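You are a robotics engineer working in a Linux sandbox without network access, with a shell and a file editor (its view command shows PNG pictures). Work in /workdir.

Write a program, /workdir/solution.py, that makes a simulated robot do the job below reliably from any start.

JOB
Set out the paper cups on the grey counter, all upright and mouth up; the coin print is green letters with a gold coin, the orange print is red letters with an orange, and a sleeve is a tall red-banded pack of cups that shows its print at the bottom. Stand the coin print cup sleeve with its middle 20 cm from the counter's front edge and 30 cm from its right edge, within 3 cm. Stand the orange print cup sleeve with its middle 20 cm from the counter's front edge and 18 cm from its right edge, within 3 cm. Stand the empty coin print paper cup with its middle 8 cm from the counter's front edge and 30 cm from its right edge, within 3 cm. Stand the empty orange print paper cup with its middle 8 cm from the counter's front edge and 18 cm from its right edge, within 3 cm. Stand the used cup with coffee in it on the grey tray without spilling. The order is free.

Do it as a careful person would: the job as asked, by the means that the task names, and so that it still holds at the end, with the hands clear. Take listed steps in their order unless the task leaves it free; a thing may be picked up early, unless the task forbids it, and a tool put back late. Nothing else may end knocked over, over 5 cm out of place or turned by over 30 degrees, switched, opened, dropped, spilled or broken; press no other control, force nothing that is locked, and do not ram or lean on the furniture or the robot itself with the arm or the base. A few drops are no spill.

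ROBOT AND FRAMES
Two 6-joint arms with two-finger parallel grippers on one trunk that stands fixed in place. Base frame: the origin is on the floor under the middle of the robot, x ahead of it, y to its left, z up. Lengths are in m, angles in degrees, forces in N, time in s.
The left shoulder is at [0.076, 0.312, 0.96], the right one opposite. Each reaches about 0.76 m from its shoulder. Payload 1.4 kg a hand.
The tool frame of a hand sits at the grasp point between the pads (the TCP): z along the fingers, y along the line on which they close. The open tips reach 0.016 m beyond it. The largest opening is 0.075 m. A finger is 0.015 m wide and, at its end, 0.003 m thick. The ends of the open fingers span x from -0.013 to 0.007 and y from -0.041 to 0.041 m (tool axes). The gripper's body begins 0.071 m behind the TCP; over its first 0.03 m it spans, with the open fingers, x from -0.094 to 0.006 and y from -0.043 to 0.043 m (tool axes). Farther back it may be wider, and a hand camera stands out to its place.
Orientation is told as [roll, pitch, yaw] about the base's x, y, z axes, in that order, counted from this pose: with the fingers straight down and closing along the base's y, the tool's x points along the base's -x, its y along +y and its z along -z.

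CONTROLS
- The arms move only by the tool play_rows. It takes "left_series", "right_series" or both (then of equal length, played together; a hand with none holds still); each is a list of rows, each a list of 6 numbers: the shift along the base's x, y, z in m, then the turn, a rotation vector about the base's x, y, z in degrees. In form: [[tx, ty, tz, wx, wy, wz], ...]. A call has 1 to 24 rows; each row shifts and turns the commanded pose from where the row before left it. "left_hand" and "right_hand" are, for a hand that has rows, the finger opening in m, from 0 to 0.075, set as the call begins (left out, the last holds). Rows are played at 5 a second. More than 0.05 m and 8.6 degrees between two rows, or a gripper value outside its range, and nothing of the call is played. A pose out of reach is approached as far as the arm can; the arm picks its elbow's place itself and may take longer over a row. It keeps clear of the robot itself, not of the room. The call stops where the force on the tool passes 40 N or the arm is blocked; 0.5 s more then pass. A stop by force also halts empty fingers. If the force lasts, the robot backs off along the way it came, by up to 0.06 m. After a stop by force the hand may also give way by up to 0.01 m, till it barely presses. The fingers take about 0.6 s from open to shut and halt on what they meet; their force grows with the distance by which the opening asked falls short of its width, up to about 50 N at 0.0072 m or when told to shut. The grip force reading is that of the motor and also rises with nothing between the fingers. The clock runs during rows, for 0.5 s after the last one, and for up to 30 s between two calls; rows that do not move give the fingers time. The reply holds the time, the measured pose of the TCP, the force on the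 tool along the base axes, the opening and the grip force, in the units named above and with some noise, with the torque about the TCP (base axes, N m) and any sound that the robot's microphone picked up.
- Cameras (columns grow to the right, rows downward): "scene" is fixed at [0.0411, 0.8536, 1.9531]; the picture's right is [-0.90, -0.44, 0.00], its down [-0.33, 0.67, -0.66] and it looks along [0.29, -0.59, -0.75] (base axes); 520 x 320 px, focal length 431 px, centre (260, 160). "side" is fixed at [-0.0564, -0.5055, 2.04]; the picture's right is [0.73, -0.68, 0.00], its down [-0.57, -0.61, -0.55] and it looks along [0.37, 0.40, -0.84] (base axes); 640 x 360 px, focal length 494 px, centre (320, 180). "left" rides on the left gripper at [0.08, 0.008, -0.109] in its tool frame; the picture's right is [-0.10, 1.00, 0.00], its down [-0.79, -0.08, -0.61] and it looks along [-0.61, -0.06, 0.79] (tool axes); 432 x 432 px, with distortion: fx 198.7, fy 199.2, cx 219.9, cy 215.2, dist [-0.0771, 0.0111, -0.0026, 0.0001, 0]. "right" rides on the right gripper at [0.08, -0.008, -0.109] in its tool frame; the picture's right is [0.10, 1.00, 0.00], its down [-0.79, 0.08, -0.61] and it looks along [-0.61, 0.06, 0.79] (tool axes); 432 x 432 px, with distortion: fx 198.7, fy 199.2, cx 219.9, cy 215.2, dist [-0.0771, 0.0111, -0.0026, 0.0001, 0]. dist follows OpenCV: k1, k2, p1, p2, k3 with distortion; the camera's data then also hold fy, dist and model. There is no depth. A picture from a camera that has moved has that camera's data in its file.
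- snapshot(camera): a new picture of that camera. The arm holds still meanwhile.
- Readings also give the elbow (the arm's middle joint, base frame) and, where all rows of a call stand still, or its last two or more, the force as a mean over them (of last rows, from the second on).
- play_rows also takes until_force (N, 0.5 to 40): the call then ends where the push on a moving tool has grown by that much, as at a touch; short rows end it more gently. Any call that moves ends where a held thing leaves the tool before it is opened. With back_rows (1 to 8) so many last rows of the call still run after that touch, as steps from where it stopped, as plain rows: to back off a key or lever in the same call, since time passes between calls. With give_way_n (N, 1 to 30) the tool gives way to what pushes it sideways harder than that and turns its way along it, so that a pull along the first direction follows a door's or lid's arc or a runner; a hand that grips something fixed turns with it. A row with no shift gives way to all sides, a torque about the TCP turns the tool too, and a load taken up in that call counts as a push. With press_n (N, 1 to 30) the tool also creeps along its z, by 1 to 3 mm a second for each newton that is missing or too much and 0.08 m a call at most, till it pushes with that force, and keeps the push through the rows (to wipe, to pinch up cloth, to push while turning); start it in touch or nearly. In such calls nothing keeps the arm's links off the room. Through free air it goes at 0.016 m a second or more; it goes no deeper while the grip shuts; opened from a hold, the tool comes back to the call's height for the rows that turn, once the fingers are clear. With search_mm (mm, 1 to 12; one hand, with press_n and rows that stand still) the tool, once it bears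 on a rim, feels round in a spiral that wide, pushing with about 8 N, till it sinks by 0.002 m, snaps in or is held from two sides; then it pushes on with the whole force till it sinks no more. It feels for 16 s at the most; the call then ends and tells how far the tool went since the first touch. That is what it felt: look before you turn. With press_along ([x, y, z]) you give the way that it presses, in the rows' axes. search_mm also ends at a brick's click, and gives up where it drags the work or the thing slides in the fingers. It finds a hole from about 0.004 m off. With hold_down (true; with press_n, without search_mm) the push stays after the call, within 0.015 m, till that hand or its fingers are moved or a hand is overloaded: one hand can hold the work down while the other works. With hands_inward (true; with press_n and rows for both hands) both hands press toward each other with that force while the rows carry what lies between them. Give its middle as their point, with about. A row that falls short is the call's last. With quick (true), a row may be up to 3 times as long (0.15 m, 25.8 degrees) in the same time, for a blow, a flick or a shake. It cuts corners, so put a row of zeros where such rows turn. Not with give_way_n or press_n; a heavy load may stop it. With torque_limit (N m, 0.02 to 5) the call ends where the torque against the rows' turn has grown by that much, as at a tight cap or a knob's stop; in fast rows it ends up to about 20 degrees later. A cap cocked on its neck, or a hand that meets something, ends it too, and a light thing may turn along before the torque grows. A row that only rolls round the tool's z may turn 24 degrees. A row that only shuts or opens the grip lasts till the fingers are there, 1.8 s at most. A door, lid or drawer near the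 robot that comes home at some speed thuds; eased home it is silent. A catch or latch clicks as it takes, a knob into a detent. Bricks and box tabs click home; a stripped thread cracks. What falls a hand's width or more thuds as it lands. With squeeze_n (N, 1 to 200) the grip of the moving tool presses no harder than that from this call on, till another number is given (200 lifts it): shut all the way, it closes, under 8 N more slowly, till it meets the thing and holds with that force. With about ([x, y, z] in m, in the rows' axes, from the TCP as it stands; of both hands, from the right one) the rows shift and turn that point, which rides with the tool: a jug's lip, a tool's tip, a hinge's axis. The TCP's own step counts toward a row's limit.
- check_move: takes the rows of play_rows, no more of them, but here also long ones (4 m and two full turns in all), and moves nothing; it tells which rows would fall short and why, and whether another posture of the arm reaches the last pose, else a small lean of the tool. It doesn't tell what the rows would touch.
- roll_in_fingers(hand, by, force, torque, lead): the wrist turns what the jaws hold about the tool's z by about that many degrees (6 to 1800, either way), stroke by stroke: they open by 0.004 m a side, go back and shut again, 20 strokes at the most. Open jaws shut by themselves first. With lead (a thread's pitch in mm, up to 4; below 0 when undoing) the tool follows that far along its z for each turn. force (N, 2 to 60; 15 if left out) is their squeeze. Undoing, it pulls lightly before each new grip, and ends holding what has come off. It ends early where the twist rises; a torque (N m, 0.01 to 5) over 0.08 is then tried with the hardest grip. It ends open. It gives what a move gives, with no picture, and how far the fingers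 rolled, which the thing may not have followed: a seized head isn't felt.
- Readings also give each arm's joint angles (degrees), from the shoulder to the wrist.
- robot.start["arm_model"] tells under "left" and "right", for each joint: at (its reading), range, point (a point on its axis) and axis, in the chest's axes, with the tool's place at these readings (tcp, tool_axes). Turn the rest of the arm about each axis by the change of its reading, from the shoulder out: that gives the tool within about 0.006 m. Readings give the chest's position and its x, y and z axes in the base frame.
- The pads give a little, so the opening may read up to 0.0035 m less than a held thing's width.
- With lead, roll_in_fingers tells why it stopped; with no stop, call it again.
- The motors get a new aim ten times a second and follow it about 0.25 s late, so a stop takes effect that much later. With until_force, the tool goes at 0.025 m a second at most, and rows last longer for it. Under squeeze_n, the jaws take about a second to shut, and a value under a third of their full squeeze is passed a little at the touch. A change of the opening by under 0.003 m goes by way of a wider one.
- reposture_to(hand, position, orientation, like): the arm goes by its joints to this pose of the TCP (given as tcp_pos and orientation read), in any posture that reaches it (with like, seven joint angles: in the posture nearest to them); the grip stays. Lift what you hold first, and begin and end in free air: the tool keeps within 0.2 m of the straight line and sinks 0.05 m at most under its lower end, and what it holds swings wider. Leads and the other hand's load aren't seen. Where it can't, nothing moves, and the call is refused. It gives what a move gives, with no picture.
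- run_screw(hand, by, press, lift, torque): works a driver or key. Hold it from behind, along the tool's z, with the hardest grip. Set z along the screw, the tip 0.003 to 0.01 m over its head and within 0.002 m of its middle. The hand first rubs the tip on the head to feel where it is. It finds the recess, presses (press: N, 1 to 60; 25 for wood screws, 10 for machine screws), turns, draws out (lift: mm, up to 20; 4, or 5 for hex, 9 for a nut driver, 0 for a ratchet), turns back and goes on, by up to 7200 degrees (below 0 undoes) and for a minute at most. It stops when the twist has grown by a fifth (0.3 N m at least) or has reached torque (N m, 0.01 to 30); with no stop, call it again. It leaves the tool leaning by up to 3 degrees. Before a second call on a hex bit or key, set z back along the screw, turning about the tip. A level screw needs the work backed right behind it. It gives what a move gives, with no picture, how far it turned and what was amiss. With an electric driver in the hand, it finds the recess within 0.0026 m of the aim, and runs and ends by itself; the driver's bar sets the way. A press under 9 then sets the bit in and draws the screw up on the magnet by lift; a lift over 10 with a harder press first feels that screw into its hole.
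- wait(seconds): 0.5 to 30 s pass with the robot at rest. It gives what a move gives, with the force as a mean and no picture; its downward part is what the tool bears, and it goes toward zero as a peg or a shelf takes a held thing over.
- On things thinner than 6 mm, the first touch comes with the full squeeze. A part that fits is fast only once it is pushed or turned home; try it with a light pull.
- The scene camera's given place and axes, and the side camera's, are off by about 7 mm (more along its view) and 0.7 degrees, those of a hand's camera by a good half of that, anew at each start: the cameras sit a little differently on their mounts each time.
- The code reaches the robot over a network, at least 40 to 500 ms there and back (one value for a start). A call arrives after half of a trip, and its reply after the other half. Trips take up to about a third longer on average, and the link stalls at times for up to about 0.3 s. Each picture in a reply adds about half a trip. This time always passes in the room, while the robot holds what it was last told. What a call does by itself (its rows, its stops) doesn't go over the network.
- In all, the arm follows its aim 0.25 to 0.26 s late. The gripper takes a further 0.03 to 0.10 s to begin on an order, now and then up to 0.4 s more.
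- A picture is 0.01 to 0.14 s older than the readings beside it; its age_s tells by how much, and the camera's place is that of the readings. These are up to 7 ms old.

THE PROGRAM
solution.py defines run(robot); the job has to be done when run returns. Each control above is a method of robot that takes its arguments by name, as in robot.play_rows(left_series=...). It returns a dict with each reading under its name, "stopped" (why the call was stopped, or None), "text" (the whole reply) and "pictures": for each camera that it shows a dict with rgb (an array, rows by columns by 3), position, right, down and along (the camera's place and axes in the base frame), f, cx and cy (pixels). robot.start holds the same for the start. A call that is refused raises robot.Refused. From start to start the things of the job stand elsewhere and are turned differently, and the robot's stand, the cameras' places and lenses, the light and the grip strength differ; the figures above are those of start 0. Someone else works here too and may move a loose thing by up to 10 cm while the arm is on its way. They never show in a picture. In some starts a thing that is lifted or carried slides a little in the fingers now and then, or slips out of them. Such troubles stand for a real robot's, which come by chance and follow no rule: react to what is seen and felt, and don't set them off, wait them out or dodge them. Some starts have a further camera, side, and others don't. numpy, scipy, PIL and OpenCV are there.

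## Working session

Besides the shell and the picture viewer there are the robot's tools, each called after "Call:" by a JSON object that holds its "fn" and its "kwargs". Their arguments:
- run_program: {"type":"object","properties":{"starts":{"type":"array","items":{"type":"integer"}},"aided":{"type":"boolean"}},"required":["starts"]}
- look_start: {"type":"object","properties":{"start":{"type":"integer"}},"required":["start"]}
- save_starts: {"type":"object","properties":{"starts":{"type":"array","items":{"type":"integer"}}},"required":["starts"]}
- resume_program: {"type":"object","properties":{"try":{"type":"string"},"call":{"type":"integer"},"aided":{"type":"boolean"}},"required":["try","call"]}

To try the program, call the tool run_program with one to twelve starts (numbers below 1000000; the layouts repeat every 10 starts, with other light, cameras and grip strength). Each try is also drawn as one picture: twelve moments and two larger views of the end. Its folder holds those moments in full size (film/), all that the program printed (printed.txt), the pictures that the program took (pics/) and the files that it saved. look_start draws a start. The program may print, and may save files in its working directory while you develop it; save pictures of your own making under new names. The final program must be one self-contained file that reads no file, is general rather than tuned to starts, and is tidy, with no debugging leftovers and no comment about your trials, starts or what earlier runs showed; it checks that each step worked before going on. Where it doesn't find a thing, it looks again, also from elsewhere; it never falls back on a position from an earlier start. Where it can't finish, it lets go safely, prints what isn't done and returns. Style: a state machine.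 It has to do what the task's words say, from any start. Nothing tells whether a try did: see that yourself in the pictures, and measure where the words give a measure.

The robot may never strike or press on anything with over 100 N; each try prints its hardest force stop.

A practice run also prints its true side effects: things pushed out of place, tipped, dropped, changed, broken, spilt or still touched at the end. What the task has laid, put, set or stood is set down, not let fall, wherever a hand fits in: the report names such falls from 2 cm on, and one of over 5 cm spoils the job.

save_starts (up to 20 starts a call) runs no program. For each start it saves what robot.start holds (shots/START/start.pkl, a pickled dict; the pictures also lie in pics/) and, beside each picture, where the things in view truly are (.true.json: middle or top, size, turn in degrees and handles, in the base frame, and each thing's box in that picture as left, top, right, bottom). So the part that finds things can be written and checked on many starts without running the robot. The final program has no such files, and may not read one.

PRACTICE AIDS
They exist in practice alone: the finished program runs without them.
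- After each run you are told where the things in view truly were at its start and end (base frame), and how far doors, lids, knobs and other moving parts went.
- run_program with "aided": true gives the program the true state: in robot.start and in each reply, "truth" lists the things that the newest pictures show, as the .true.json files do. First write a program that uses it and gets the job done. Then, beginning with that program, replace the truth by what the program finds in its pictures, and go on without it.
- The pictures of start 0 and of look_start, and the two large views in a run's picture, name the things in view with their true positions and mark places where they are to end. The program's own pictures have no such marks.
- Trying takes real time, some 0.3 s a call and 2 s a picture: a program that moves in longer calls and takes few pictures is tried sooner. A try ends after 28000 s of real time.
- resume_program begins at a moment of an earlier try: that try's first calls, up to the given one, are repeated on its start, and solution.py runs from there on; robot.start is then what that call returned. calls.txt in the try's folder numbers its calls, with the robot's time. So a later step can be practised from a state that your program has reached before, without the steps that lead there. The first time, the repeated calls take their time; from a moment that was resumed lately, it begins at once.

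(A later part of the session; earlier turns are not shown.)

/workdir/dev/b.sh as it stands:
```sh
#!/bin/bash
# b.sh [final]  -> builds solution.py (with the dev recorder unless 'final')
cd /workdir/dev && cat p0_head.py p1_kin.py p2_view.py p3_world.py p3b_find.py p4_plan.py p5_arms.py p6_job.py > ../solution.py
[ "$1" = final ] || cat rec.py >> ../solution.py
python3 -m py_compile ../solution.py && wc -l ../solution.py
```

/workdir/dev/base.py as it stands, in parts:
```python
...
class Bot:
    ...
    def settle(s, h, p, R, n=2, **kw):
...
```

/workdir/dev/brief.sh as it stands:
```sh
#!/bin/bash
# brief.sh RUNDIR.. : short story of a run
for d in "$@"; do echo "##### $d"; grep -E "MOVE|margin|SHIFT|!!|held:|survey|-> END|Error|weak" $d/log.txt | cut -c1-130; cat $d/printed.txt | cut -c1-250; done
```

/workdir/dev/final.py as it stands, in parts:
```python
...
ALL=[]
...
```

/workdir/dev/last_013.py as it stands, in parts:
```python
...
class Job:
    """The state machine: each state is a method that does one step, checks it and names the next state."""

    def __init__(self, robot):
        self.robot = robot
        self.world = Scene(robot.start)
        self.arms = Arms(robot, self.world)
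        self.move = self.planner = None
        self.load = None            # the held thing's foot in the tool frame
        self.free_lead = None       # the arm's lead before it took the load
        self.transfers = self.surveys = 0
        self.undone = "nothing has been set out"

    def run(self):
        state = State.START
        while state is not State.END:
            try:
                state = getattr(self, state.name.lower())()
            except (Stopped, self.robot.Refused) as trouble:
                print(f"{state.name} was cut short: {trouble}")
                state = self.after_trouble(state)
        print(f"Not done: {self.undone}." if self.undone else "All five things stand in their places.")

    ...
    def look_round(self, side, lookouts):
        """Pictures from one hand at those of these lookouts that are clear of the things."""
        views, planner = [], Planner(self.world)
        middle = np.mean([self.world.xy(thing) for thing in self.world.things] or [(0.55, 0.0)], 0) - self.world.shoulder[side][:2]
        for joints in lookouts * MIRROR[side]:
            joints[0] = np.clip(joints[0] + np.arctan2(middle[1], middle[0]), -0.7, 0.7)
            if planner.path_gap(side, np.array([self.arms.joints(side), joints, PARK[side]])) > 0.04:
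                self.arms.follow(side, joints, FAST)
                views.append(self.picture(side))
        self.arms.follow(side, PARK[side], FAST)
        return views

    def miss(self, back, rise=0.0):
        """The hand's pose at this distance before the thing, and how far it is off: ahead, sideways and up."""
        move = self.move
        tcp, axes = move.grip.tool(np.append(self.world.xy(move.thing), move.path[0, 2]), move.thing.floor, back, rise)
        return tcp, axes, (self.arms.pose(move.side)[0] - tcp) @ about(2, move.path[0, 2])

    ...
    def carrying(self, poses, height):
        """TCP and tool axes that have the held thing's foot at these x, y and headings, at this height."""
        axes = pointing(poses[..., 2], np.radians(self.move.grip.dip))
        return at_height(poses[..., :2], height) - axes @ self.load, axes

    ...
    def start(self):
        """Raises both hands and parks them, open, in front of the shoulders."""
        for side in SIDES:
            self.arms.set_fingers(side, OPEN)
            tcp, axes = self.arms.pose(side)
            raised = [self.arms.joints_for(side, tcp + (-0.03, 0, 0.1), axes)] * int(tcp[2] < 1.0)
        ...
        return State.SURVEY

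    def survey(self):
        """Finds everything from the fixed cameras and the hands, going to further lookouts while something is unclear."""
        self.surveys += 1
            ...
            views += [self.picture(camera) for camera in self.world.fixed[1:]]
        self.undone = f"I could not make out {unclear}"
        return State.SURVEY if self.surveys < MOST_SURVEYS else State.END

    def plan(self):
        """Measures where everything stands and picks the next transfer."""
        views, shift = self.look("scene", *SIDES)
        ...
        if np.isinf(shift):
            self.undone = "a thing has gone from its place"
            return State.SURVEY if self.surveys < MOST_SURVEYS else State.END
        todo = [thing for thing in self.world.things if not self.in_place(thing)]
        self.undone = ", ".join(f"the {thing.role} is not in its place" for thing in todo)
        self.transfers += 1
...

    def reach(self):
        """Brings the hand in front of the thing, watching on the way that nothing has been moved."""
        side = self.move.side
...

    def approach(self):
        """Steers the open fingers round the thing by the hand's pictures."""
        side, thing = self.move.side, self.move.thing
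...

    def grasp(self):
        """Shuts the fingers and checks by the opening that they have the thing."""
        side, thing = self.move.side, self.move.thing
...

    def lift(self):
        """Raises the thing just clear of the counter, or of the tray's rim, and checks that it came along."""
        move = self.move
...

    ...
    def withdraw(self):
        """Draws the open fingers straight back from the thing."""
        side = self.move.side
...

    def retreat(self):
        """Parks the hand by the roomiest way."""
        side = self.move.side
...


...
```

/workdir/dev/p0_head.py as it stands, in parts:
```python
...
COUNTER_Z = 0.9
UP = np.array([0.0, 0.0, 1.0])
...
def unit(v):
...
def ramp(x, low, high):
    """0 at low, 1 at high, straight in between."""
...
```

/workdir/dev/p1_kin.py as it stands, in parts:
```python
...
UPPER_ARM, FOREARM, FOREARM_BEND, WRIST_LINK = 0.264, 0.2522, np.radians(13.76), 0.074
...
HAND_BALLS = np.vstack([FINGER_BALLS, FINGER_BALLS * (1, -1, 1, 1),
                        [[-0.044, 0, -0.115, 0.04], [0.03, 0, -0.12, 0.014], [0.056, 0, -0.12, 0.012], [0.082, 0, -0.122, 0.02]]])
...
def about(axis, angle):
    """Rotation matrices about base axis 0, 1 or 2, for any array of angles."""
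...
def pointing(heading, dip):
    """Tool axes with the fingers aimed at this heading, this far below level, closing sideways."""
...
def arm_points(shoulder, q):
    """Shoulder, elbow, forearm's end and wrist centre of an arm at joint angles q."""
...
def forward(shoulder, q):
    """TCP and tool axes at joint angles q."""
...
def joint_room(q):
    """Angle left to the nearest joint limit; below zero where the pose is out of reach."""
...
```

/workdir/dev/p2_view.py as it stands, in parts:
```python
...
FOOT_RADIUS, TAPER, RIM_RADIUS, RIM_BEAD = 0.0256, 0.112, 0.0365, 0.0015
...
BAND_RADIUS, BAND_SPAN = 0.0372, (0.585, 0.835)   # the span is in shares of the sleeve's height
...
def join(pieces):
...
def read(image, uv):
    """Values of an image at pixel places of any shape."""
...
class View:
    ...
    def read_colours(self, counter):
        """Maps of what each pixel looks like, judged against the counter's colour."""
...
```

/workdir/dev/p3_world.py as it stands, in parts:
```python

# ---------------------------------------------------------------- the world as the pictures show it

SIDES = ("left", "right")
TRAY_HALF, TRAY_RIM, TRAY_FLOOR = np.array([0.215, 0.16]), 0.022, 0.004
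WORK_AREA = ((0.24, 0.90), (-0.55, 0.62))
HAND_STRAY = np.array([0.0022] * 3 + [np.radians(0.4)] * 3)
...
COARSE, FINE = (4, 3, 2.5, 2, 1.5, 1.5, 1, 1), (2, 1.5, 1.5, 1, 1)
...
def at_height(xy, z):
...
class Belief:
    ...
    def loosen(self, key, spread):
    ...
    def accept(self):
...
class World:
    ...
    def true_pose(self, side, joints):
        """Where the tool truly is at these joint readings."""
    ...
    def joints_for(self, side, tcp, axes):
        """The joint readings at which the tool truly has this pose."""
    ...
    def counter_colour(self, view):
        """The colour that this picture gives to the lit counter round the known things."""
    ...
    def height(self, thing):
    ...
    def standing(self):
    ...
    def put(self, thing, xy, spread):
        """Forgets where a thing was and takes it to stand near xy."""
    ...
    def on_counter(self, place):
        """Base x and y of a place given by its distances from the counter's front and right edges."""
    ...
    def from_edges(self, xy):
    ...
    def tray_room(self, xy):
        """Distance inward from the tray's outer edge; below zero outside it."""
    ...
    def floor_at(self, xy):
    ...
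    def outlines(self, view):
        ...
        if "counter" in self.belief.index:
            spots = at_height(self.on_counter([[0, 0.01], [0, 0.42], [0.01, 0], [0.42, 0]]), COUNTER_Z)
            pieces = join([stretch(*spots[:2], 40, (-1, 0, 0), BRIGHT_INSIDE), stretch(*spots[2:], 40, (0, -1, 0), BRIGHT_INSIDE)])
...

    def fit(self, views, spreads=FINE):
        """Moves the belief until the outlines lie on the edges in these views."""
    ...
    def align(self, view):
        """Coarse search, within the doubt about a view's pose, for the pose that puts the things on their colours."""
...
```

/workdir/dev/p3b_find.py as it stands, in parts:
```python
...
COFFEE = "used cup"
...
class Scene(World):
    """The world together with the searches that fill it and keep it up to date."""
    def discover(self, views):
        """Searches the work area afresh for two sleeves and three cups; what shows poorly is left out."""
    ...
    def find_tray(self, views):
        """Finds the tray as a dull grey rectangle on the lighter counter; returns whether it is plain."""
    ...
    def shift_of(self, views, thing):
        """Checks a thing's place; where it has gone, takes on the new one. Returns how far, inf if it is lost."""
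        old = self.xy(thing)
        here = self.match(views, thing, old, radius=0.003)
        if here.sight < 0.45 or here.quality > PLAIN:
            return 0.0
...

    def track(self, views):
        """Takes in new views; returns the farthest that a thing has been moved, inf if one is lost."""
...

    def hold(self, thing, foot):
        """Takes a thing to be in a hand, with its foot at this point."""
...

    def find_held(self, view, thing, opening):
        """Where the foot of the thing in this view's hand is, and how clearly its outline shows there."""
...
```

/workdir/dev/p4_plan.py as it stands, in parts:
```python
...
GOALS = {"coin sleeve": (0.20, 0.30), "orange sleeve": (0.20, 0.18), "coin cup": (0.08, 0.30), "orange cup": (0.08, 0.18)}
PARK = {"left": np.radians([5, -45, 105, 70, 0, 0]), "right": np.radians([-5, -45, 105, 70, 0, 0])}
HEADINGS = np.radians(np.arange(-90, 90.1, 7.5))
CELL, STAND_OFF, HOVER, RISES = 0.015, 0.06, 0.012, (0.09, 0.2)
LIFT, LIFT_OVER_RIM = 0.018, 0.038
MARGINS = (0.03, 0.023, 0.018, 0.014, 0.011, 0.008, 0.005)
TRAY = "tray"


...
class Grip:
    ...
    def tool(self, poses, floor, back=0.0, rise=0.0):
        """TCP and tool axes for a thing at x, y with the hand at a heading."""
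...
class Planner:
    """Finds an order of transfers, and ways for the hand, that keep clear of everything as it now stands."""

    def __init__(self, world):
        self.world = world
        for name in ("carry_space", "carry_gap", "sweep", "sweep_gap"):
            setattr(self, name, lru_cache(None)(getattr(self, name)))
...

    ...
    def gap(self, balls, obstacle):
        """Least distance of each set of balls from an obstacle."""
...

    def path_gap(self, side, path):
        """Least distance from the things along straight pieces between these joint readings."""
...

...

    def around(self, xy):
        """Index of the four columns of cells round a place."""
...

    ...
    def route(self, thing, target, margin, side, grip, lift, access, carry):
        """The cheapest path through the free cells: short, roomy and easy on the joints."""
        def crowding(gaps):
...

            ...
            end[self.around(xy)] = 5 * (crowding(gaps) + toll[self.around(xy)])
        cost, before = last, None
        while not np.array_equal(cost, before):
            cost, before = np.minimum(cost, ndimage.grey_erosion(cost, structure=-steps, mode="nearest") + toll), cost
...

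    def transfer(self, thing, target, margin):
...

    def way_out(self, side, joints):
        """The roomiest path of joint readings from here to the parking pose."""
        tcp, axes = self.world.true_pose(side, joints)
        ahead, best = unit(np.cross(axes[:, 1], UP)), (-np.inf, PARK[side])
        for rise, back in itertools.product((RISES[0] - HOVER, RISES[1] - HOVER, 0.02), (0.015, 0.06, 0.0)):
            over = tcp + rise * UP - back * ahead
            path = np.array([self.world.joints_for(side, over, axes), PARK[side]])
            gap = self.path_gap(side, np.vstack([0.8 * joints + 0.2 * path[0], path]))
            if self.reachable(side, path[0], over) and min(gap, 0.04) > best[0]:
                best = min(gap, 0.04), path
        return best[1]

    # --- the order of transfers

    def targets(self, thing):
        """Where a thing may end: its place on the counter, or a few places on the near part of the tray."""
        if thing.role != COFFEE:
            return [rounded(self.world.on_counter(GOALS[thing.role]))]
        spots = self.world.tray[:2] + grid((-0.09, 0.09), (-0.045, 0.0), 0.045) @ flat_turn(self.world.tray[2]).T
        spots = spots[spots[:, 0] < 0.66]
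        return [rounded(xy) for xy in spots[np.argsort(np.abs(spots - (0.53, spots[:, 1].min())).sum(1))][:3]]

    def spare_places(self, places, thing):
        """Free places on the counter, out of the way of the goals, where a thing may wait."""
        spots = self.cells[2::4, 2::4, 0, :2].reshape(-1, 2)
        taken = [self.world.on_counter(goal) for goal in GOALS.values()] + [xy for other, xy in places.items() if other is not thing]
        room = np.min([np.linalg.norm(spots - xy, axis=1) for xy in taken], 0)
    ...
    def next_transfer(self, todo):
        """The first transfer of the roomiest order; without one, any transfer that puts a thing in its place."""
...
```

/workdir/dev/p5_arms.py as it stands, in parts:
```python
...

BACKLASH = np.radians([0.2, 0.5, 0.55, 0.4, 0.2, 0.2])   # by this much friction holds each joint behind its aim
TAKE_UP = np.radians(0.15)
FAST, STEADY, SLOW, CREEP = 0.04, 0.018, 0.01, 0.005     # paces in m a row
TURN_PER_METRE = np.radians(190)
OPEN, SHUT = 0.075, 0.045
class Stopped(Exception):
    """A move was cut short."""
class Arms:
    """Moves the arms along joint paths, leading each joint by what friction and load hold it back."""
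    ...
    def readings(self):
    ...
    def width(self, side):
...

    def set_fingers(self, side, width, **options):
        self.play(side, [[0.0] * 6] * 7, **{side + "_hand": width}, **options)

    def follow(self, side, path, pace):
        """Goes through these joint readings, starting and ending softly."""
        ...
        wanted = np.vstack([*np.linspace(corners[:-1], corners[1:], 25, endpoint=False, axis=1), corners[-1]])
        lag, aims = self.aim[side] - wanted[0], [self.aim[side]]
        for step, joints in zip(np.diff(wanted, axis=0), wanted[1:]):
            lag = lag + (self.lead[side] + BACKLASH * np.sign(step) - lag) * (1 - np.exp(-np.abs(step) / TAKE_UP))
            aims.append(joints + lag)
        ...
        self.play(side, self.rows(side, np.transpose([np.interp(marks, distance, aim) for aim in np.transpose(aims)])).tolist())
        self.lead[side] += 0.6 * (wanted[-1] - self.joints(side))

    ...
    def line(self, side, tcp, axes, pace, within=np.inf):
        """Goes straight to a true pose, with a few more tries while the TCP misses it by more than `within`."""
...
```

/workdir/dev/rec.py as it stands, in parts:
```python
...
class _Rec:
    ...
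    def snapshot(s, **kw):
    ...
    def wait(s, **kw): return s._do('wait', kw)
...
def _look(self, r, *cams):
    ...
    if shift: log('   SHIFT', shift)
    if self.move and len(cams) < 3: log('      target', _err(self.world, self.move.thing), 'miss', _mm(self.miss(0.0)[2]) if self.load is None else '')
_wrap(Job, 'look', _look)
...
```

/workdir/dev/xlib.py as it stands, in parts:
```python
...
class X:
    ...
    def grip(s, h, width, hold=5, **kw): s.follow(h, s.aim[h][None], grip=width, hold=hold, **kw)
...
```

View /tmp/m.png

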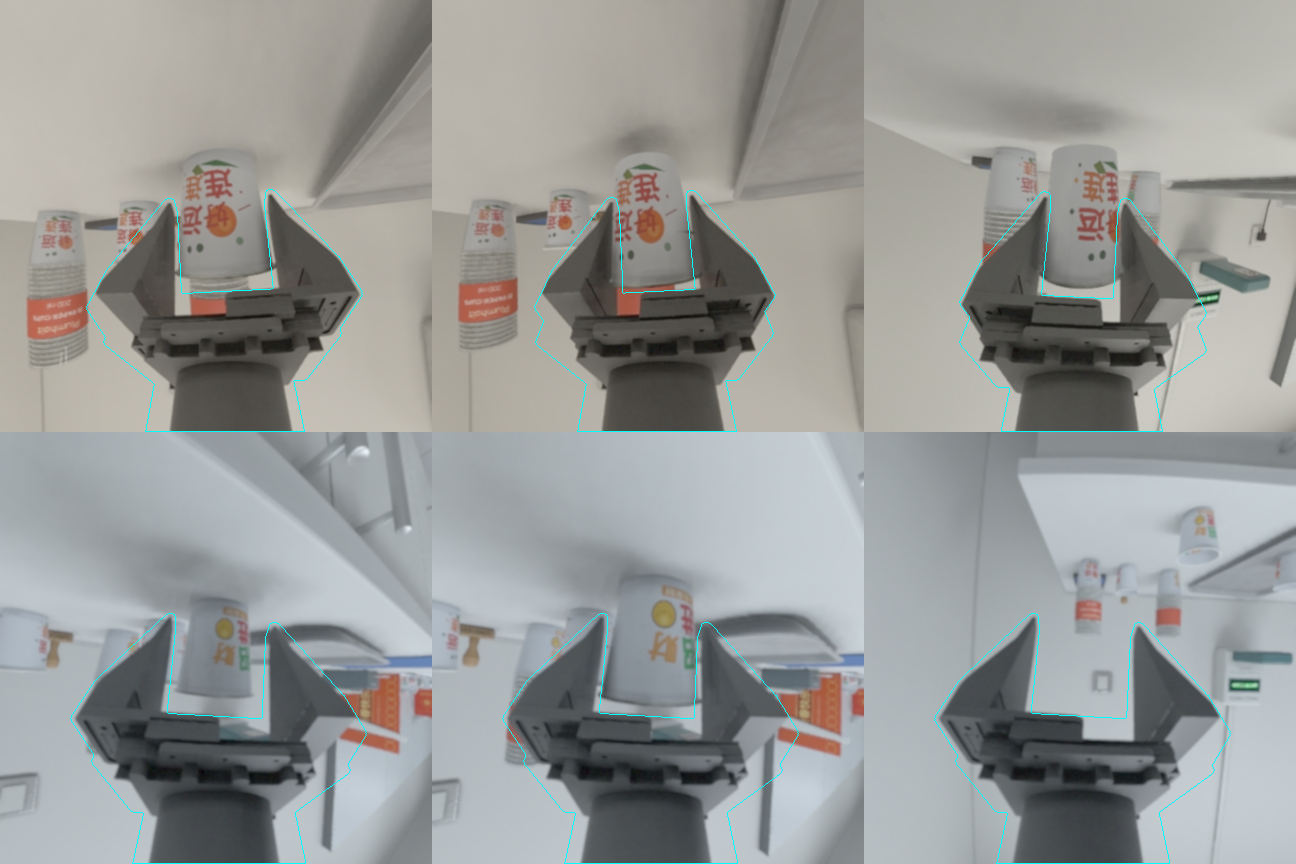

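```bash
cd /workdir/dev; cat > /tmp/sub.py <<'EOF'
def sub(f,a,b):
    f='/workdir/dev/'+f; s=open(f).read(); assert s.count(a)==1,(f,a,s.count(a)); open(f,'w').write(s.replace(a,b))
def between(f,a,b,new):
    f='/workdir/dev/'+f; s=open(f).read(); i=s.index(a); j=s.index(b,i) if b else len(s); open(f,'w').write(s[:i]+new+s[j:])
EOF
cp /tmp/sub.py sub.py; python3 - <<'EOF'
from sub import *
# ---- counter inset
sub('p3_world.py','WORK_AREA = ((0.24','EDGE_INSET = 0.004   # the counter\'s lit top ends this far inside its edges\nWORK_AREA = ((0.24')
sub('p3_world.py','self.on_counter([[0, 0.01], [0, 0.42], [0.01, 0], [0.42, 0]])','self.on_counter(EDGE_INSET + np.array([[0, 0.01], [0, 0.42], [0.01, 0], [0.42, 0]]))')
# ---- tracking
sub('p3b_find.py','''        old = self.xy(thing)
        here =''','''        old = self.xy(thing)
        views = [view for view in views if view.eye[2] > COUNTER_Z + 0.12 or np.linalg.norm(view.eye[:2] - old) < 0.28]
        here =''')
between('p3b_find.py','    def track(','    def hold(','''    def settle(self, views):
        """Fits new views with and without a coarse search first, and keeps what puts more outline on edges."""
        fits = []
        for search in (True, False):
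            self.belief.value = self.belief.mean.copy()
            for view in views:
                view.stray = np.zeros(6)
                if search and view.name in SIDES:
                    self.align(view)
            self.fit(views, COARSE)
            support = sum(share * (trust - 0.3) for view in views for share, trust in view.support.values())
            fits.append((support, self.belief.value, [view.stray for view in views]))
        _, self.belief.value, strays = max(fits, key=lambda fit: fit[0])
        for view, stray in zip(views, strays):
            view.stray = stray
        self.fit(views, FINE[-1:])

    def track(self, views):
        """Takes in new views; returns the farthest that a thing has been moved, inf if one is lost."""
        self.settle(views)
        shift = max(self.shift_of(views, thing) for thing in self.standing())
        if shift:
            self.fit(views, COARSE)
        self.belief.accept()
        return shift

''')
# ---- planner
sub('p4_plan.py','TRAY = "tray"\n','SHOULDER_ROOM = 0.09   # the hand\'s camera keeps this far from its own shoulder\nON_TRAY = 0.055        # this far inside the tray\'s edge a cup stands clear of the rim\nTRAY = "tray"\n')
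sub('p4_plan.py','''    def __init__(self, world):
        self.world = world
''','''    def __init__(self, world, tried=()):
        self.world, self.tried = world, tried
''')
between('p4_plan.py','    def path_gap(','    def around(','''    def leeway(self, side, joints):
        """How far these readings are from a stretched arm and from the robot's own body; -1 where out of bounds."""
        shoulder, inward = self.world.shoulder[side], 1 if side == "right" else -1
        points, (tcp, axes) = arm_points(shoulder, joints), forward(shoulder, joints)
        slack = UPPER_ARM + FOREARM - np.linalg.norm(points[..., 2, :] - points[..., 0, :], axis=-1)
        room = np.linalg.norm(tcp + axes @ HAND_BALLS[-1, :3] - shoulder, axis=-1) - SHOULDER_ROOM
        wrist = points[..., 3, :]
        free = (joint_room(joints) > 0) & (np.hypot(wrist[..., 0], wrist[..., 1]) > 0.22)
        for point in (wrist, tcp):   # the other arm is parked there
            free &= (point[..., 0] > 0.36) | (inward * point[..., 1] < 0.16)
        return np.where(free, np.minimum(slack, room), -1.0)

    def path_gap(self, side, path):
        """Least clearance along straight pieces between these joint readings."""
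        joints = np.linspace(path[:-1], path[1:], 12)
        balls = self.world.balls(side, joints)
        return min([self.leeway(side, joints).min()] + [self.gap(balls, obstacle).min() for obstacle in self.obstacles(self.places)])

    def sweep(self, side, grip, xy):
        """Per heading and rise: the way in from the parking pose as joint readings, its balls and its leeway."""
        poses, floor = np.column_stack([np.tile(xy, (len(HEADINGS), 1)), HEADINGS]), self.world.floor_at(xy)
        stages = [[(STAND_OFF + 0.015, rise), (STAND_OFF, HOVER), (0, 0)] for rise in RISES]
        tools = [[grip.tool(poses, floor, *stage) for stage in way] for way in stages]
        tcp, axes = (np.moveaxis([[tool[k] for tool in way] for way in tools], 2, 0) for k in (0, 1))
        joints = self.world.joints_for(side, tcp, axes)
        fine = np.concatenate([np.linspace(PARK[side], joints[:, :, 0], 10), np.linspace(joints[:, :, 0], joints[:, :, 1], 6),
                               np.linspace(joints[:, :, 1], joints[:, :, 2], 5)])
        return joints, self.world.balls(side, fine), self.leeway(side, fine).min(0)

    def sweep_gap(self, side, grip, xy, obstacle):
        return self.gap(self.sweep(side, grip, xy)[1], obstacle).min(0)

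    def access(self, side, grip, xy, obstacles):
        """Per heading and rise: the clearance on the way in to a thing at xy, or out again."""
        return np.min([self.sweep(side, grip, xy)[2]] + [self.sweep_gap(side, grip, xy, obstacle) for obstacle in obstacles], 0)

    def carry_space(self, side, grip, lift):
        """Per cell, with a lifted thing: the arm's leeway, its balls where it has any, and the strain on its joints."""
        joints = self.world.joints_for(side, *grip.tool(self.cells, COUNTER_Z, rise=lift - 0.008))
        leeway = self.leeway(side, joints).astype(np.float32)
        centres, radii = self.world.balls(side, joints[leeway > 0])
        return leeway, (centres[:, 8:].astype(np.float32), radii[8:].astype(np.float32)), ramp(joint_room(joints), 0.35, 0)

    def load_gap(self, xy, lift, obstacle):
        """Distance of a lifted thing at these places from an obstacle."""
        if obstacle != TRAY:
            return np.linalg.norm(xy - obstacle[:2], axis=1) - 2 * BAND_RADIUS
        return -self.world.tray_room(xy) - FOOT_RADIUS - 0.003 + (lift >= LIFT_OVER_RIM)

    def carry_gap(self, side, grip, lift, obstacle):
        leeway, balls, _ = self.carry_space(side, grip, lift)
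        reach, gaps = leeway > 0, leeway.copy()
        gaps[reach] = np.min([leeway[reach], self.gap(balls, obstacle), self.load_gap(self.cells[reach][:, :2], lift, obstacle)], 0)
        return gaps

''')
sub('p4_plan.py','''        """The cheapest path through the free cells: short, roomy and easy on the joints."""''','''        """The cheapest path through the free cells: short, roomy, easy on the joints and unlike those tried before."""''')
sub('p4_plan.py','''        cost, before = last, None
''','''        for old in self.tried:
            if (old.thing, old.side, old.grip) == (thing, side, grip):
                first += 8 * ramp(np.abs(HEADINGS - old.path[0, 2]), 0.4, 0)
        cost, before = last, None
''')
between('p4_plan.py','    def way_out(','    # --- the order','''    def way_out(self, side, joints):
        """The roomiest path of joint readings from here to the parking pose."""
        tcp, axes = self.world.true_pose(side, joints)
        ahead = unit(np.cross(axes[:, 1], UP))
        paths = [np.array([self.world.joints_for(side, tcp + rise * UP - back * ahead, axes), PARK[side]])
                 for rise in (RISES[0] - HOVER, RISES[1] - HOVER, 0.02) for back in (0.015, 0.06, 0.0)]
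        return max(paths, key=lambda path: min(self.path_gap(side, np.vstack([0.8 * joints + 0.2 * path[0], path])), 0.03))

    def way_down(self, transfer, pose):
        """The part of a transfer's path from this pose to the nearest place where its thing can be stood and left."""
        side, path, obstacles = transfer.side, transfer.path, self.obstacles(self.places, transfer.thing)

        def gaps(back, rise):
            balls = self.world.balls(side, self.world.joints_for(side, *transfer.grip.tool(path, COUNTER_Z, back, rise)))
            return np.min([self.gap(balls, obstacle) for obstacle in obstacles], 0)

        steps, here = np.arange(len(path)), np.argmin(np.linalg.norm((path - pose) * (1, 1, 0.1), axis=1))
        passing = np.min([gaps(0, transfer.lift)] + [self.load_gap(path[:, :2], transfer.lift, each) for each in obstacles], 0)
        regions = ndimage.label((passing > 0.002) | (steps == here))[0]
        leaving = np.min([passing] + [gaps(share * STAND_OFF, share * HOVER) for share in (0, 0.5, 1)], 0)
        room = self.world.tray_room(path[:, :2])
        on_rim = (room > -FOOT_RADIUS - 0.008) & (room < ON_TRAY)
        last = np.argmin(np.abs(steps - here) + 40 * ramp(leaving, 0.015, 0) + 100 * on_rim + 200 * (regions != regions[here]))
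        return path[here:last + 1] if last >= here else path[last:here + 1][::-1]

''')
# ---- arms
sub('p5_arms.py','''BACKLASH = np.radians([0.2, 0.5, 0.55, 0.4, 0.2, 0.2])   # by this much friction holds each joint behind its aim
TAKE_UP = np.radians(0.15)
''','''BACKLASH = np.radians([0.22, 0.22, 0.45, 0.42, 0.32, 0.23])   # by this much friction holds each joint behind its aim
STRETCHED_BACKLASH = np.radians([0, 0.72, 0.1, 0, 0, 0])      # and by this much more on a stretched arm
TAKE_UP, MOST_LEAD = np.radians(0.15), np.radians(2)
''')
sub('p5_arms.py','''        lag, aims = self.aim[side] - wanted[0], [self.aim[side]]
        for step, joints in zip(np.diff(wanted, axis=0), wanted[1:]):
            lag = lag + (self.lead[side] + BACKLASH * np.sign(step) - lag)''','''        reach = np.linalg.norm(forward(0, wanted[1:])[0][:, :2], axis=1, keepdims=True)
        backlashes = BACKLASH + ramp(reach, 0.27, 0.62) * STRETCHED_BACKLASH
        lag, aims = self.aim[side] - wanted[0], [self.aim[side]]
        for step, joints, backlash in zip(np.diff(wanted, axis=0), wanted[1:], backlashes):
            lag = lag + (self.lead[side] + backlash * np.sign(step) - lag)''')
sub('p5_arms.py','self.lead[side] += 0.6 * (wanted[-1] - self.joints(side))','self.lead[side] = np.clip(self.lead[side] + 0.6 * (wanted[-1] - self.joints(side)), -MOST_LEAD, MOST_LEAD)')
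sub('p5_arms.py','''    def set_fingers(''','''    def rest(self):
        self.reply = self.robot.wait(seconds=1.0)

    def set_fingers(''')
EOF
cat > p6_job.py <<'EOF'


# ---------------------------------------------------------------- the job

LOOKOUTS = np.radians([   # two rounds of the right arm's joint angles, the first counted from the way to the things
    [[0, -12, 80, 78, 0, 0], [-25, 2, 62, 76, 20, -20]],
    [[15, 2, 62, 76, -15, 15], [-40, -12, 80, 70, 25, -20]]])
MIRROR = {"right": np.ones(6), "left": np.array([-1, 1, 1, 1, -1, -1])}
SLEEVE_SQUEEZE, CUP_SQUEEZE = 20, 3    # a single paper cup is soft
IN_PLACE, DISTURBED, SLID, SAGGED = 0.017, 0.012, 0.015, 0.01
MOST_TRANSFERS, MOST_SURVEYS, MOST_STOPS = 18, 4, 4


class State(Enum):
    START, SURVEY, PLAN, REACH, APPROACH, GRASP, LIFT, CARRY, RECOVER, SET_DOWN, RELEASE, WITHDRAW, RETREAT, END = range(14)


AFTER_A_STOP = {   # the next state after a move is cut short, and the one once that has happened too often
    State.START: (State.START, State.END),
    State.SURVEY: (State.START, State.END),
    State.PLAN: (State.PLAN, State.END),
    State.REACH: (State.RETREAT, State.RETREAT),
    State.APPROACH: (State.WITHDRAW, State.WITHDRAW),
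    State.GRASP: (State.RECOVER, State.RELEASE),
    State.LIFT: (State.RECOVER, State.RECOVER),
    State.CARRY: (State.RECOVER, State.RECOVER),
    State.RECOVER: (State.RECOVER, State.SET_DOWN),
    State.SET_DOWN: (State.SET_DOWN, State.RELEASE),
    State.RELEASE: (State.RELEASE, State.WITHDRAW),
    State.WITHDRAW: (State.WITHDRAW, State.RETREAT),
    State.RETREAT: (State.RETREAT, State.END),
}


class Job:
    """The state machine: each state is a method that does one step, checks it and names the next state."""

    def __init__(self, robot):
        self.robot = robot
        self.world = Scene(robot.start)
        self.arms = Arms(robot, self.world)
        self.planner = self.move = None
        self.route = None                  # what is left of the move's path
        self.load = self.first_load = None   # the held thing's foot in the tool frame, now and as it was taken
        self.free_lead = None              # the arm's lead before it took the load
        self.tried = []
        self.surveys = self.stops = 0
        self.undone = "nothing has been set out"

    def run(self):
        state = State.START
        while state is not State.END:
            try:
                state = getattr(self, state.name.lower())()
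            except (Stopped, self.robot.Refused) as trouble:
                print(f"{state.name} was cut short: {trouble}")
                self.stops += 1
                state = AFTER_A_STOP[state][self.stops > MOST_STOPS]
        print(f"Not done: {self.undone}." if self.undone else "All five things stand in their places.")

    # --- looking

    def picture(self, camera):
        picture = self.robot.snapshot(camera=camera)["pictures"][camera]
        return self.world.view(camera, picture, self.arms.readings(), {side: self.arms.width(side) for side in SIDES})

    def look(self, *sides):
        """Looks from these hands and the scene camera; returns the views and the farthest that a thing has been moved."""
        if self.load is not None:
            self.world.hold(self.move.thing, self.load_foot())
        views = [self.picture(camera) for camera in (*sides, "scene")]
        shift = self.world.track(views)
        for side, view in zip(sides, views):
            self.arms.stray[side] = view.stray
        return views, shift

    def look_round(self, side, lookouts):
        """Pictures from one hand at those of these lookouts that are clear of the things."""
        views, planner = [], Planner(self.world)
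        middle = np.mean([self.world.xy(thing) for thing in self.world.things] or [(0.55, 0.0)], 0) - self.world.shoulder[side][:2]
        for joints in lookouts * MIRROR[side]:
            joints[0] = np.clip(joints[0] + np.arctan2(middle[1], middle[0]), -0.7, 0.7)
            if planner.path_gap(side, np.array([self.arms.joints(side), joints, PARK[side]])) > 0.04:
                self.arms.follow(side, joints, FAST)
                views.append(self.picture(side))
        self.arms.follow(side, PARK[side], FAST)
        return views

    def in_place(self, thing):
        xy = self.world.xy(thing)
        if thing.role == COFFEE:
            return self.world.tray_room(xy) > ON_TRAY
        return np.linalg.norm(self.world.from_edges(xy) - GOALS[thing.role]) < IN_PLACE

    # --- the hand and its load

    def miss(self, back, rise=0.0):
        """The hand's pose at this distance before the thing, and how far it is off: ahead, sideways and up."""
        move = self.move
        tcp, axes = move.grip.tool(np.append(self.world.xy(move.thing), move.path[0, 2]), move.thing.floor, back, rise)
        return tcp, axes, (self.arms.pose(move.side)[0] - tcp) @ about(2, move.path[0, 2])

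    def gripping(self):
        return SHUT + 0.006 < self.arms.width(self.move.side) < OPEN - 0.001

    def load_foot(self):
        tcp, axes = self.arms.pose(self.move.side)
        return tcp + axes @ self.load

    def load_pose(self):
        """The held thing's x and y, and the hand's heading."""
        across = self.arms.pose(self.move.side)[1][:, 1]
        return np.append(self.load_foot()[:2], np.arctan2(-across[0], across[1]))

    def sagging(self):
        return self.load_foot()[2] < COUNTER_Z + self.move.lift - SAGGED

    def check_load(self):
        """Notes where the held thing sits in the hand; returns whether it has kept its seat and nothing else has moved."""
        side, thing = self.move.side, self.move.thing
        (view, _), shift = self.look(side)
        self.world.hold(thing, self.load_foot())
        foot, clearness = self.world.find_held(view, thing, self.arms.width(side))
        if clearness > 0.5:
            self.load = view.tool[1].T @ (foot - view.tool[0])
        return clearness > 0.5 and self.gripping() and np.linalg.norm(self.load - self.first_load) < SLID and shift < DISTURBED

    def carrying(self, poses, height):
        """TCP and tool axes that have the held thing's foot at these x, y and headings, at this height."""
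        axes = pointing(poses[..., 2], np.radians(self.move.grip.dip))
        return at_height(poses[..., :2], height) - axes @ self.load, axes

    def carry_through(self, poses):
        side = self.move.side
        self.arms.follow(side, self.arms.joints_for(side, *self.carrying(poses, COUNTER_Z + self.move.lift)), STEADY)

    # --- states

    def start(self):
        """Raises both hands and parks them, open, in front of the shoulders."""
        for side in SIDES:
            self.arms.set_fingers(side, OPEN)
            tcp, axes = self.arms.pose(side)
            raised = [self.arms.joints_for(side, tcp + (-0.03, 0, 0.1), axes)] * int(tcp[2] < 1.0)
            self.arms.follow(side, np.array(raised + [PARK[side]]), FAST)
        return State.SURVEY

    def survey(self):
        """Finds everything from the fixed cameras and the hands, going to further lookouts while something is unclear."""
        self.surveys += 1
        views = [self.picture(camera) for camera in ("scene", *SIDES)]
        for _ in range(2):
            self.world.discover(views[:1])
            for view in views:
                view.read_colours(self.world.counter_colour(view))
        for lookouts in LOOKOUTS:
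            for side in SIDES:
                views += self.look_round(side, lookouts)
            unclear = self.world.survey(views)
            if not unclear:
                self.world.belief.accept()
                return State.PLAN
            views += [self.picture(camera) for camera in self.world.fixed[1:]]
        self.undone = f"I could not make out {unclear}"
        return State.SURVEY if self.surveys < MOST_SURVEYS else State.END

    def plan(self):
        """Measures where everything stands and picks the next transfer."""
        for thing in self.world.things:
            self.world.belief.loosen(thing, (0.002, 0.002, 0))
        views, shift = self.look(*SIDES)
        self.world.find_tray(views)
        if np.isinf(shift):
            self.undone = "a thing has gone from its place"
            return State.SURVEY if self.surveys < MOST_SURVEYS else State.END
        todo = [thing for thing in self.world.things if not self.in_place(thing)]
        self.undone = ", ".join(f"the {thing.role} is not in its place" for thing in todo)
        if not todo or len(self.tried) >= MOST_TRANSFERS:
            return State.END
        self.planner, self.stops = Planner(self.world, self.tried), 0
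        self.move = self.planner.next_transfer(todo)
        return State.REACH if self.move else State.END

    def reach(self):
        """Brings the hand in front of the thing, watching on the way that nothing has been moved."""
        side = self.move.side
        self.tried.append(self.move)
        over = self.planner.way(self.move)
        for share in (0.6, 1.0):
            self.arms.follow(side, PARK[side] + share * (over - PARK[side]), FAST)
            if self.look(side)[1] > DISTURBED:
                return State.RETREAT
        self.arms.line(side, *self.miss(STAND_OFF, HOVER)[:2], STEADY, within=0.008)
        return State.APPROACH

    def approach(self):
        """Steers the open fingers round the thing by the hand's pictures."""
        side, thing = self.move.side, self.move.thing
        for backs in ((0.04,), (0.025, 0.012, 0.0), (0.0,), (0.0,), ()):
            self.world.belief.loosen(thing, (0.004, 0.004, 0))
            (view, _), shift = self.look(side)
            if shift > DISTURBED or view.support.get(thing, (0, 0))[1] < 0.5:
                break
            if np.all(np.abs(self.miss(0.0)[2]) < (0.005, 0.004, 0.005)):
                return State.GRASP
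            for back in backs:
                self.arms.line(side, *self.miss(back)[:2], CREEP)
        return State.WITHDRAW

    def grasp(self):
        """Shuts the fingers and checks by the opening that they have the thing."""
        side, thing = self.move.side, self.move.thing
        tcp, axes = self.arms.pose(side)
        self.load = self.first_load = axes.T @ (self.world.foot(thing) - tcp) * (1, 0, 1)
        self.route, self.free_lead = self.move.path, self.arms.lead[side]
        self.arms.set_fingers(side, SHUT, squeeze_n=SLEEVE_SQUEEZE if thing.sleeve else CUP_SQUEEZE)
        return State.LIFT if self.gripping() else State.RELEASE

    def lift(self):
        """Raises the thing just clear of the counter, or of the tray's rim, and checks that it came along."""
        pose = np.append(self.load_foot()[:2], self.route[0, 2])
        self.arms.line(self.move.side, *self.carrying(pose, COUNTER_Z + self.move.lift), SLOW, within=0.005)
        return State.CARRY if self.check_load() and not self.sagging() else State.RECOVER

    def carry(self):
        """Carries the thing one short leg along its route and checks how it is held."""
        leg = np.array_split(self.route[1:], max(1, round(len(self.route) / 4)))[0]
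        self.carry_through(leg)
        self.route = self.route[len(leg):]
        if not self.check_load():
            return State.RECOVER
        if len(self.route) == 1:
            return State.SET_DOWN
        return State.LIFT if self.sagging() else State.CARRY

    def recover(self):
        """After trouble with a load: opens fingers that have lost it, or takes it to the nearest place to stand it."""
        self.route = self.load_pose()[None]
        self.arms.rest()
        if not self.gripping():
            return State.RELEASE
        self.check_load()
        route = Planner(self.world).way_down(self.move, self.load_pose())
        if len(route) > 1:
            self.carry_through(route)
        self.route = route[-1:]
        return State.SET_DOWN

    def set_down(self):
        """Lowers the thing at the end of its route until it stands."""
        side, floor = self.move.side, self.world.floor_at(self.route[-1, :2])
        self.arms.line(side, *self.carrying(self.route[-1], floor + HOVER), SLOW, within=0.006)
        pose = self.load_pose()
        for _ in range(3):
            self.arms.line(side, *self.carrying(pose, floor - 0.003), CREEP)
            if self.load_foot()[2] < floor + 0.001:
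                break
        return State.RELEASE

    def release(self):
        """Opens the fingers and checks that they have opened."""
        side, thing = self.move.side, self.move.thing
        if self.load is not None:
            self.world.put(thing, self.load_foot()[:2], 0.008)
            thing.held, self.load, self.arms.lead[side] = False, None, self.free_lead
        self.arms.set_fingers(side, OPEN)
        if self.arms.width(side) < OPEN - 0.002:
            raise Stopped("the fingers did not open")
        return State.WITHDRAW

    def withdraw(self):
        """Draws the open fingers straight back from the thing."""
        side = self.move.side
        tcp, axes = self.arms.pose(side)
        ahead = unit(np.cross(axes[:, 1], UP))
        way = STAND_OFF - np.clip((self.world.foot(self.move.thing) - tcp) @ ahead + self.move.grip.lead, 0, STAND_OFF)
        for share, pace in ((0.2, CREEP), (0.45, CREEP), (1.0, SLOW)):
            self.arms.line(side, tcp + share * (HOVER * UP - way * ahead), axes, pace)
        self.look(side)
        return State.RETREAT

    def retreat(self):
        """Parks the hand by the roomiest way."""
        side = self.move.side
        self.arms.follow(side, Planner(self.world).way_out(side, self.arms.joints(side)), FAST)
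        return State.PLAN


def run(robot):
    Job(robot).run()
EOF
sed -i 's/if self.move and len(cams) < 3:/if self.move and len(cams) < 2:/' rec.py; cd ..; dev/b.sh; python3 dev/t_plan.py
```

```text
1638 ../solution.py
layout 0
  used cup      left  dip 45 m 0.023 head  -75-> -53 n 16 cost   8.4  2.0s
  orange cup    right dip 32 m 0.023 head  -22-> -30 n 13 cost  10.7  1.9s
  coin sleeve   right dip 13 m 0.023 head    7->   7 n  7 cost  30.3  0.8s
  orange sleeve right dip 20 m 0.023 head   60->  75 n  6 cost   5.1  0.6s
  coin cup      left  dip 45 m 0.030 head  -30-> -30 n  6 cost   2.0  1.2s
layout 1
  orange cup    right dip 45 m 0.018 head   15->  15 n 10 cost   3.7  2.8s
  coin sleeve   right dip 13 m 0.018 head   60->   7 n  9 cost  36.8  1.4s
  orange sleeve right dip 13 m 0.018 head   53->  68 n  5 cost  30.9  1.1s
  coin cup      left  dip 45 m 0.023 head  -30-> -30 n  8 cost   2.7  1.7s
  used cup      left  dip 45 m 0.023 head  -22->  -7 n 12 cost   8.9  0.5s
layout 2
  orange cup    right dip 32 m 0.014 head  -30-> -30 n 16 cost  14.2  2.6s
  coin cup      left  dip 45 m 0.014 head   -7-> -30 n  7 cost   3.3  2.9s
  used cup      left  dip 45 m 0.014 head  -30->  -7 n 15 cost   9.2  1.4s
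  coin sleeve   right dip 13 m 0.014 head   45->  75 n  9 cost  34.0  0.6s
  orange sleeve right dip 20 m 0.014 head   45->  68 n  6 cost  10.2  0.3s
layout 3
  orange cup    right dip 32 m 0.018 head   22->  22 n 16 cost  14.2  2.0s
  coin sleeve   right dip 13 m 0.018 head   45->  75 n 10 cost  41.3  1.2s
  orange sleeve right dip 13 m 0.018 head   53->  68 n  6 cost  31.4  0.9s
  coin cup      left  dip 45 m 0.018 head  -30-> -30 n  6 cost   2.0  1.5s
  used cup      left  dip 45 m 0.018 head  -68-> -53 n 14 cost  14.9  0.4s
layout 5
  orange cup    right dip 21 m 0.011 head  -22-> -22 n 19 cost  17.2  2.6s
  coin sleeve   right dip 20 m 0.011 head   53->   0 n 16 cost  28.3  1.6s
  orange sleeve right dip 13 m 0.011 head   45->  60 n 10 cost  37.1  1.5s
  coin cup      left  dip 32 m 0.014 head  -38-> -38 n 11 cost   9.0  1.8s
  used cup      left  dip 45 m 0.014 head  -30->   0 n 13 cost  19.3  0.5s
layout 6
  orange cup    left  dip 21 m 0.014 head    0-> -22 n 21 cost  14.9  3.2s
  coin sleeve   left  dip 13 m 0.014 head   38->  15 n 15 cost  48.8  2.1s
  orange sleeve right dip 20 m 0.023 head   53->  90 n 11 cost   4.8  1.6s
  coin cup      left  dip 45 m 0.023 head  -53-> -30 n 10 cost   8.7  1.5s
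  used cup      left  dip 45 m 0.030 head  -15->   0 n 13 cost   7.4  0.7s
layout 7
  used cup      left  dip 45 m 0.011 head  -45-> -68 n 14 cost  26.0  3.3s
  orange cup    right dip 32 m 0.011 head   15->  -7 n 20 cost  18.6  2.1s
  coin sleeve   right dip 20 m 0.011 head   30->  82 n 13 cost  12.8  1.0s
  orange sleeve right dip 13 m 0.011 head   45->  60 n 10 cost  37.1  0.8s
  coin cup      left  dip 32 m 0.030 head   -7-> -38 n  8 cost   5.5  0.8s
layout 8
  orange cup    right dip 45 m 0.018 head   -7->  -7 n 13 cost   5.0  2.5s
  coin cup      left  dip 45 m 0.018 head  -15-> -30 n  5 cost   3.0  2.6s
  used cup      left  dip 45 m 0.018 head  -38-> -38 n 15 cost   7.6  1.0s
  coin sleeve   right dip 13 m 0.018 head   45->  75 n  8 cost  35.1  0.4s
  orange sleeve right dip 13 m 0.018 head   53->  68 n  7 cost  31.7  0.3s
layout 9
  used cup      left  dip 45 m 0.018 head  -45-> -45 n 13 cost  10.3  2.2s
  orange cup    right dip 32 m 0.018 head   15->  15 n 15 cost   9.1  1.8s
  coin sleeve   right dip 13 m 0.018 head   22->   7 n 10 cost  34.1  0.7s
  orange sleeve right dip 13 m 0.018 head   53->  68 n  5 cost  31.2  0.4s
  coin cup      left  dip 45 m 0.030 head    0-> -30 n  6 cost   2.6  1.2s
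```

```bash
cd /workdir
sed -i 's/grep -E "MOVE|margin|SHIFT|!!|held:|survey|-> END|Error|weak"/grep -E "MOVE|SHIFT|!!|survey|-> END|Error|RECOVER"/' dev/brief.sh; dev/b.sh; python3 dev/replay.py runs/013_start27; tail -5 /tmp/replay/log.txt | cut -c1-200
```

```text
1638 ../solution.py
diverged at call 18
     coin sleeve    [ 0.711 -0.066] [0.405 0.365] [0.099 0.009] 0.01 err [ 5.5 -2.9] z 0.5 tilt 0
     coin cup       [ 0.458 -0.02 ] [0.153 0.411] [0.369 0.204] 0.00 err [ 5.6 -2.3] z -0.5 tilt 0
     used cup       [ 0.611 -0.023] [0.306 0.409] [0.    0.735] 0.51 err [ 6.8 -2.5] z -0.5 tilt 0
     orange cup     [ 0.694 -0.171] [0.388 0.26 ] [0.    0.638] 0.00 err [ 7.6 -4.7] z -0.5 tilt 0
     tray [0.61 0.22 0.  ] counter [ 0.306 -0.432  0.001] [array([-0.2,  0.5, -0.2,  3.4,  1.6, -3.8]), array([ 0.2,  0.1, -0.6, -4.3, -1.5,  2.2])]
```

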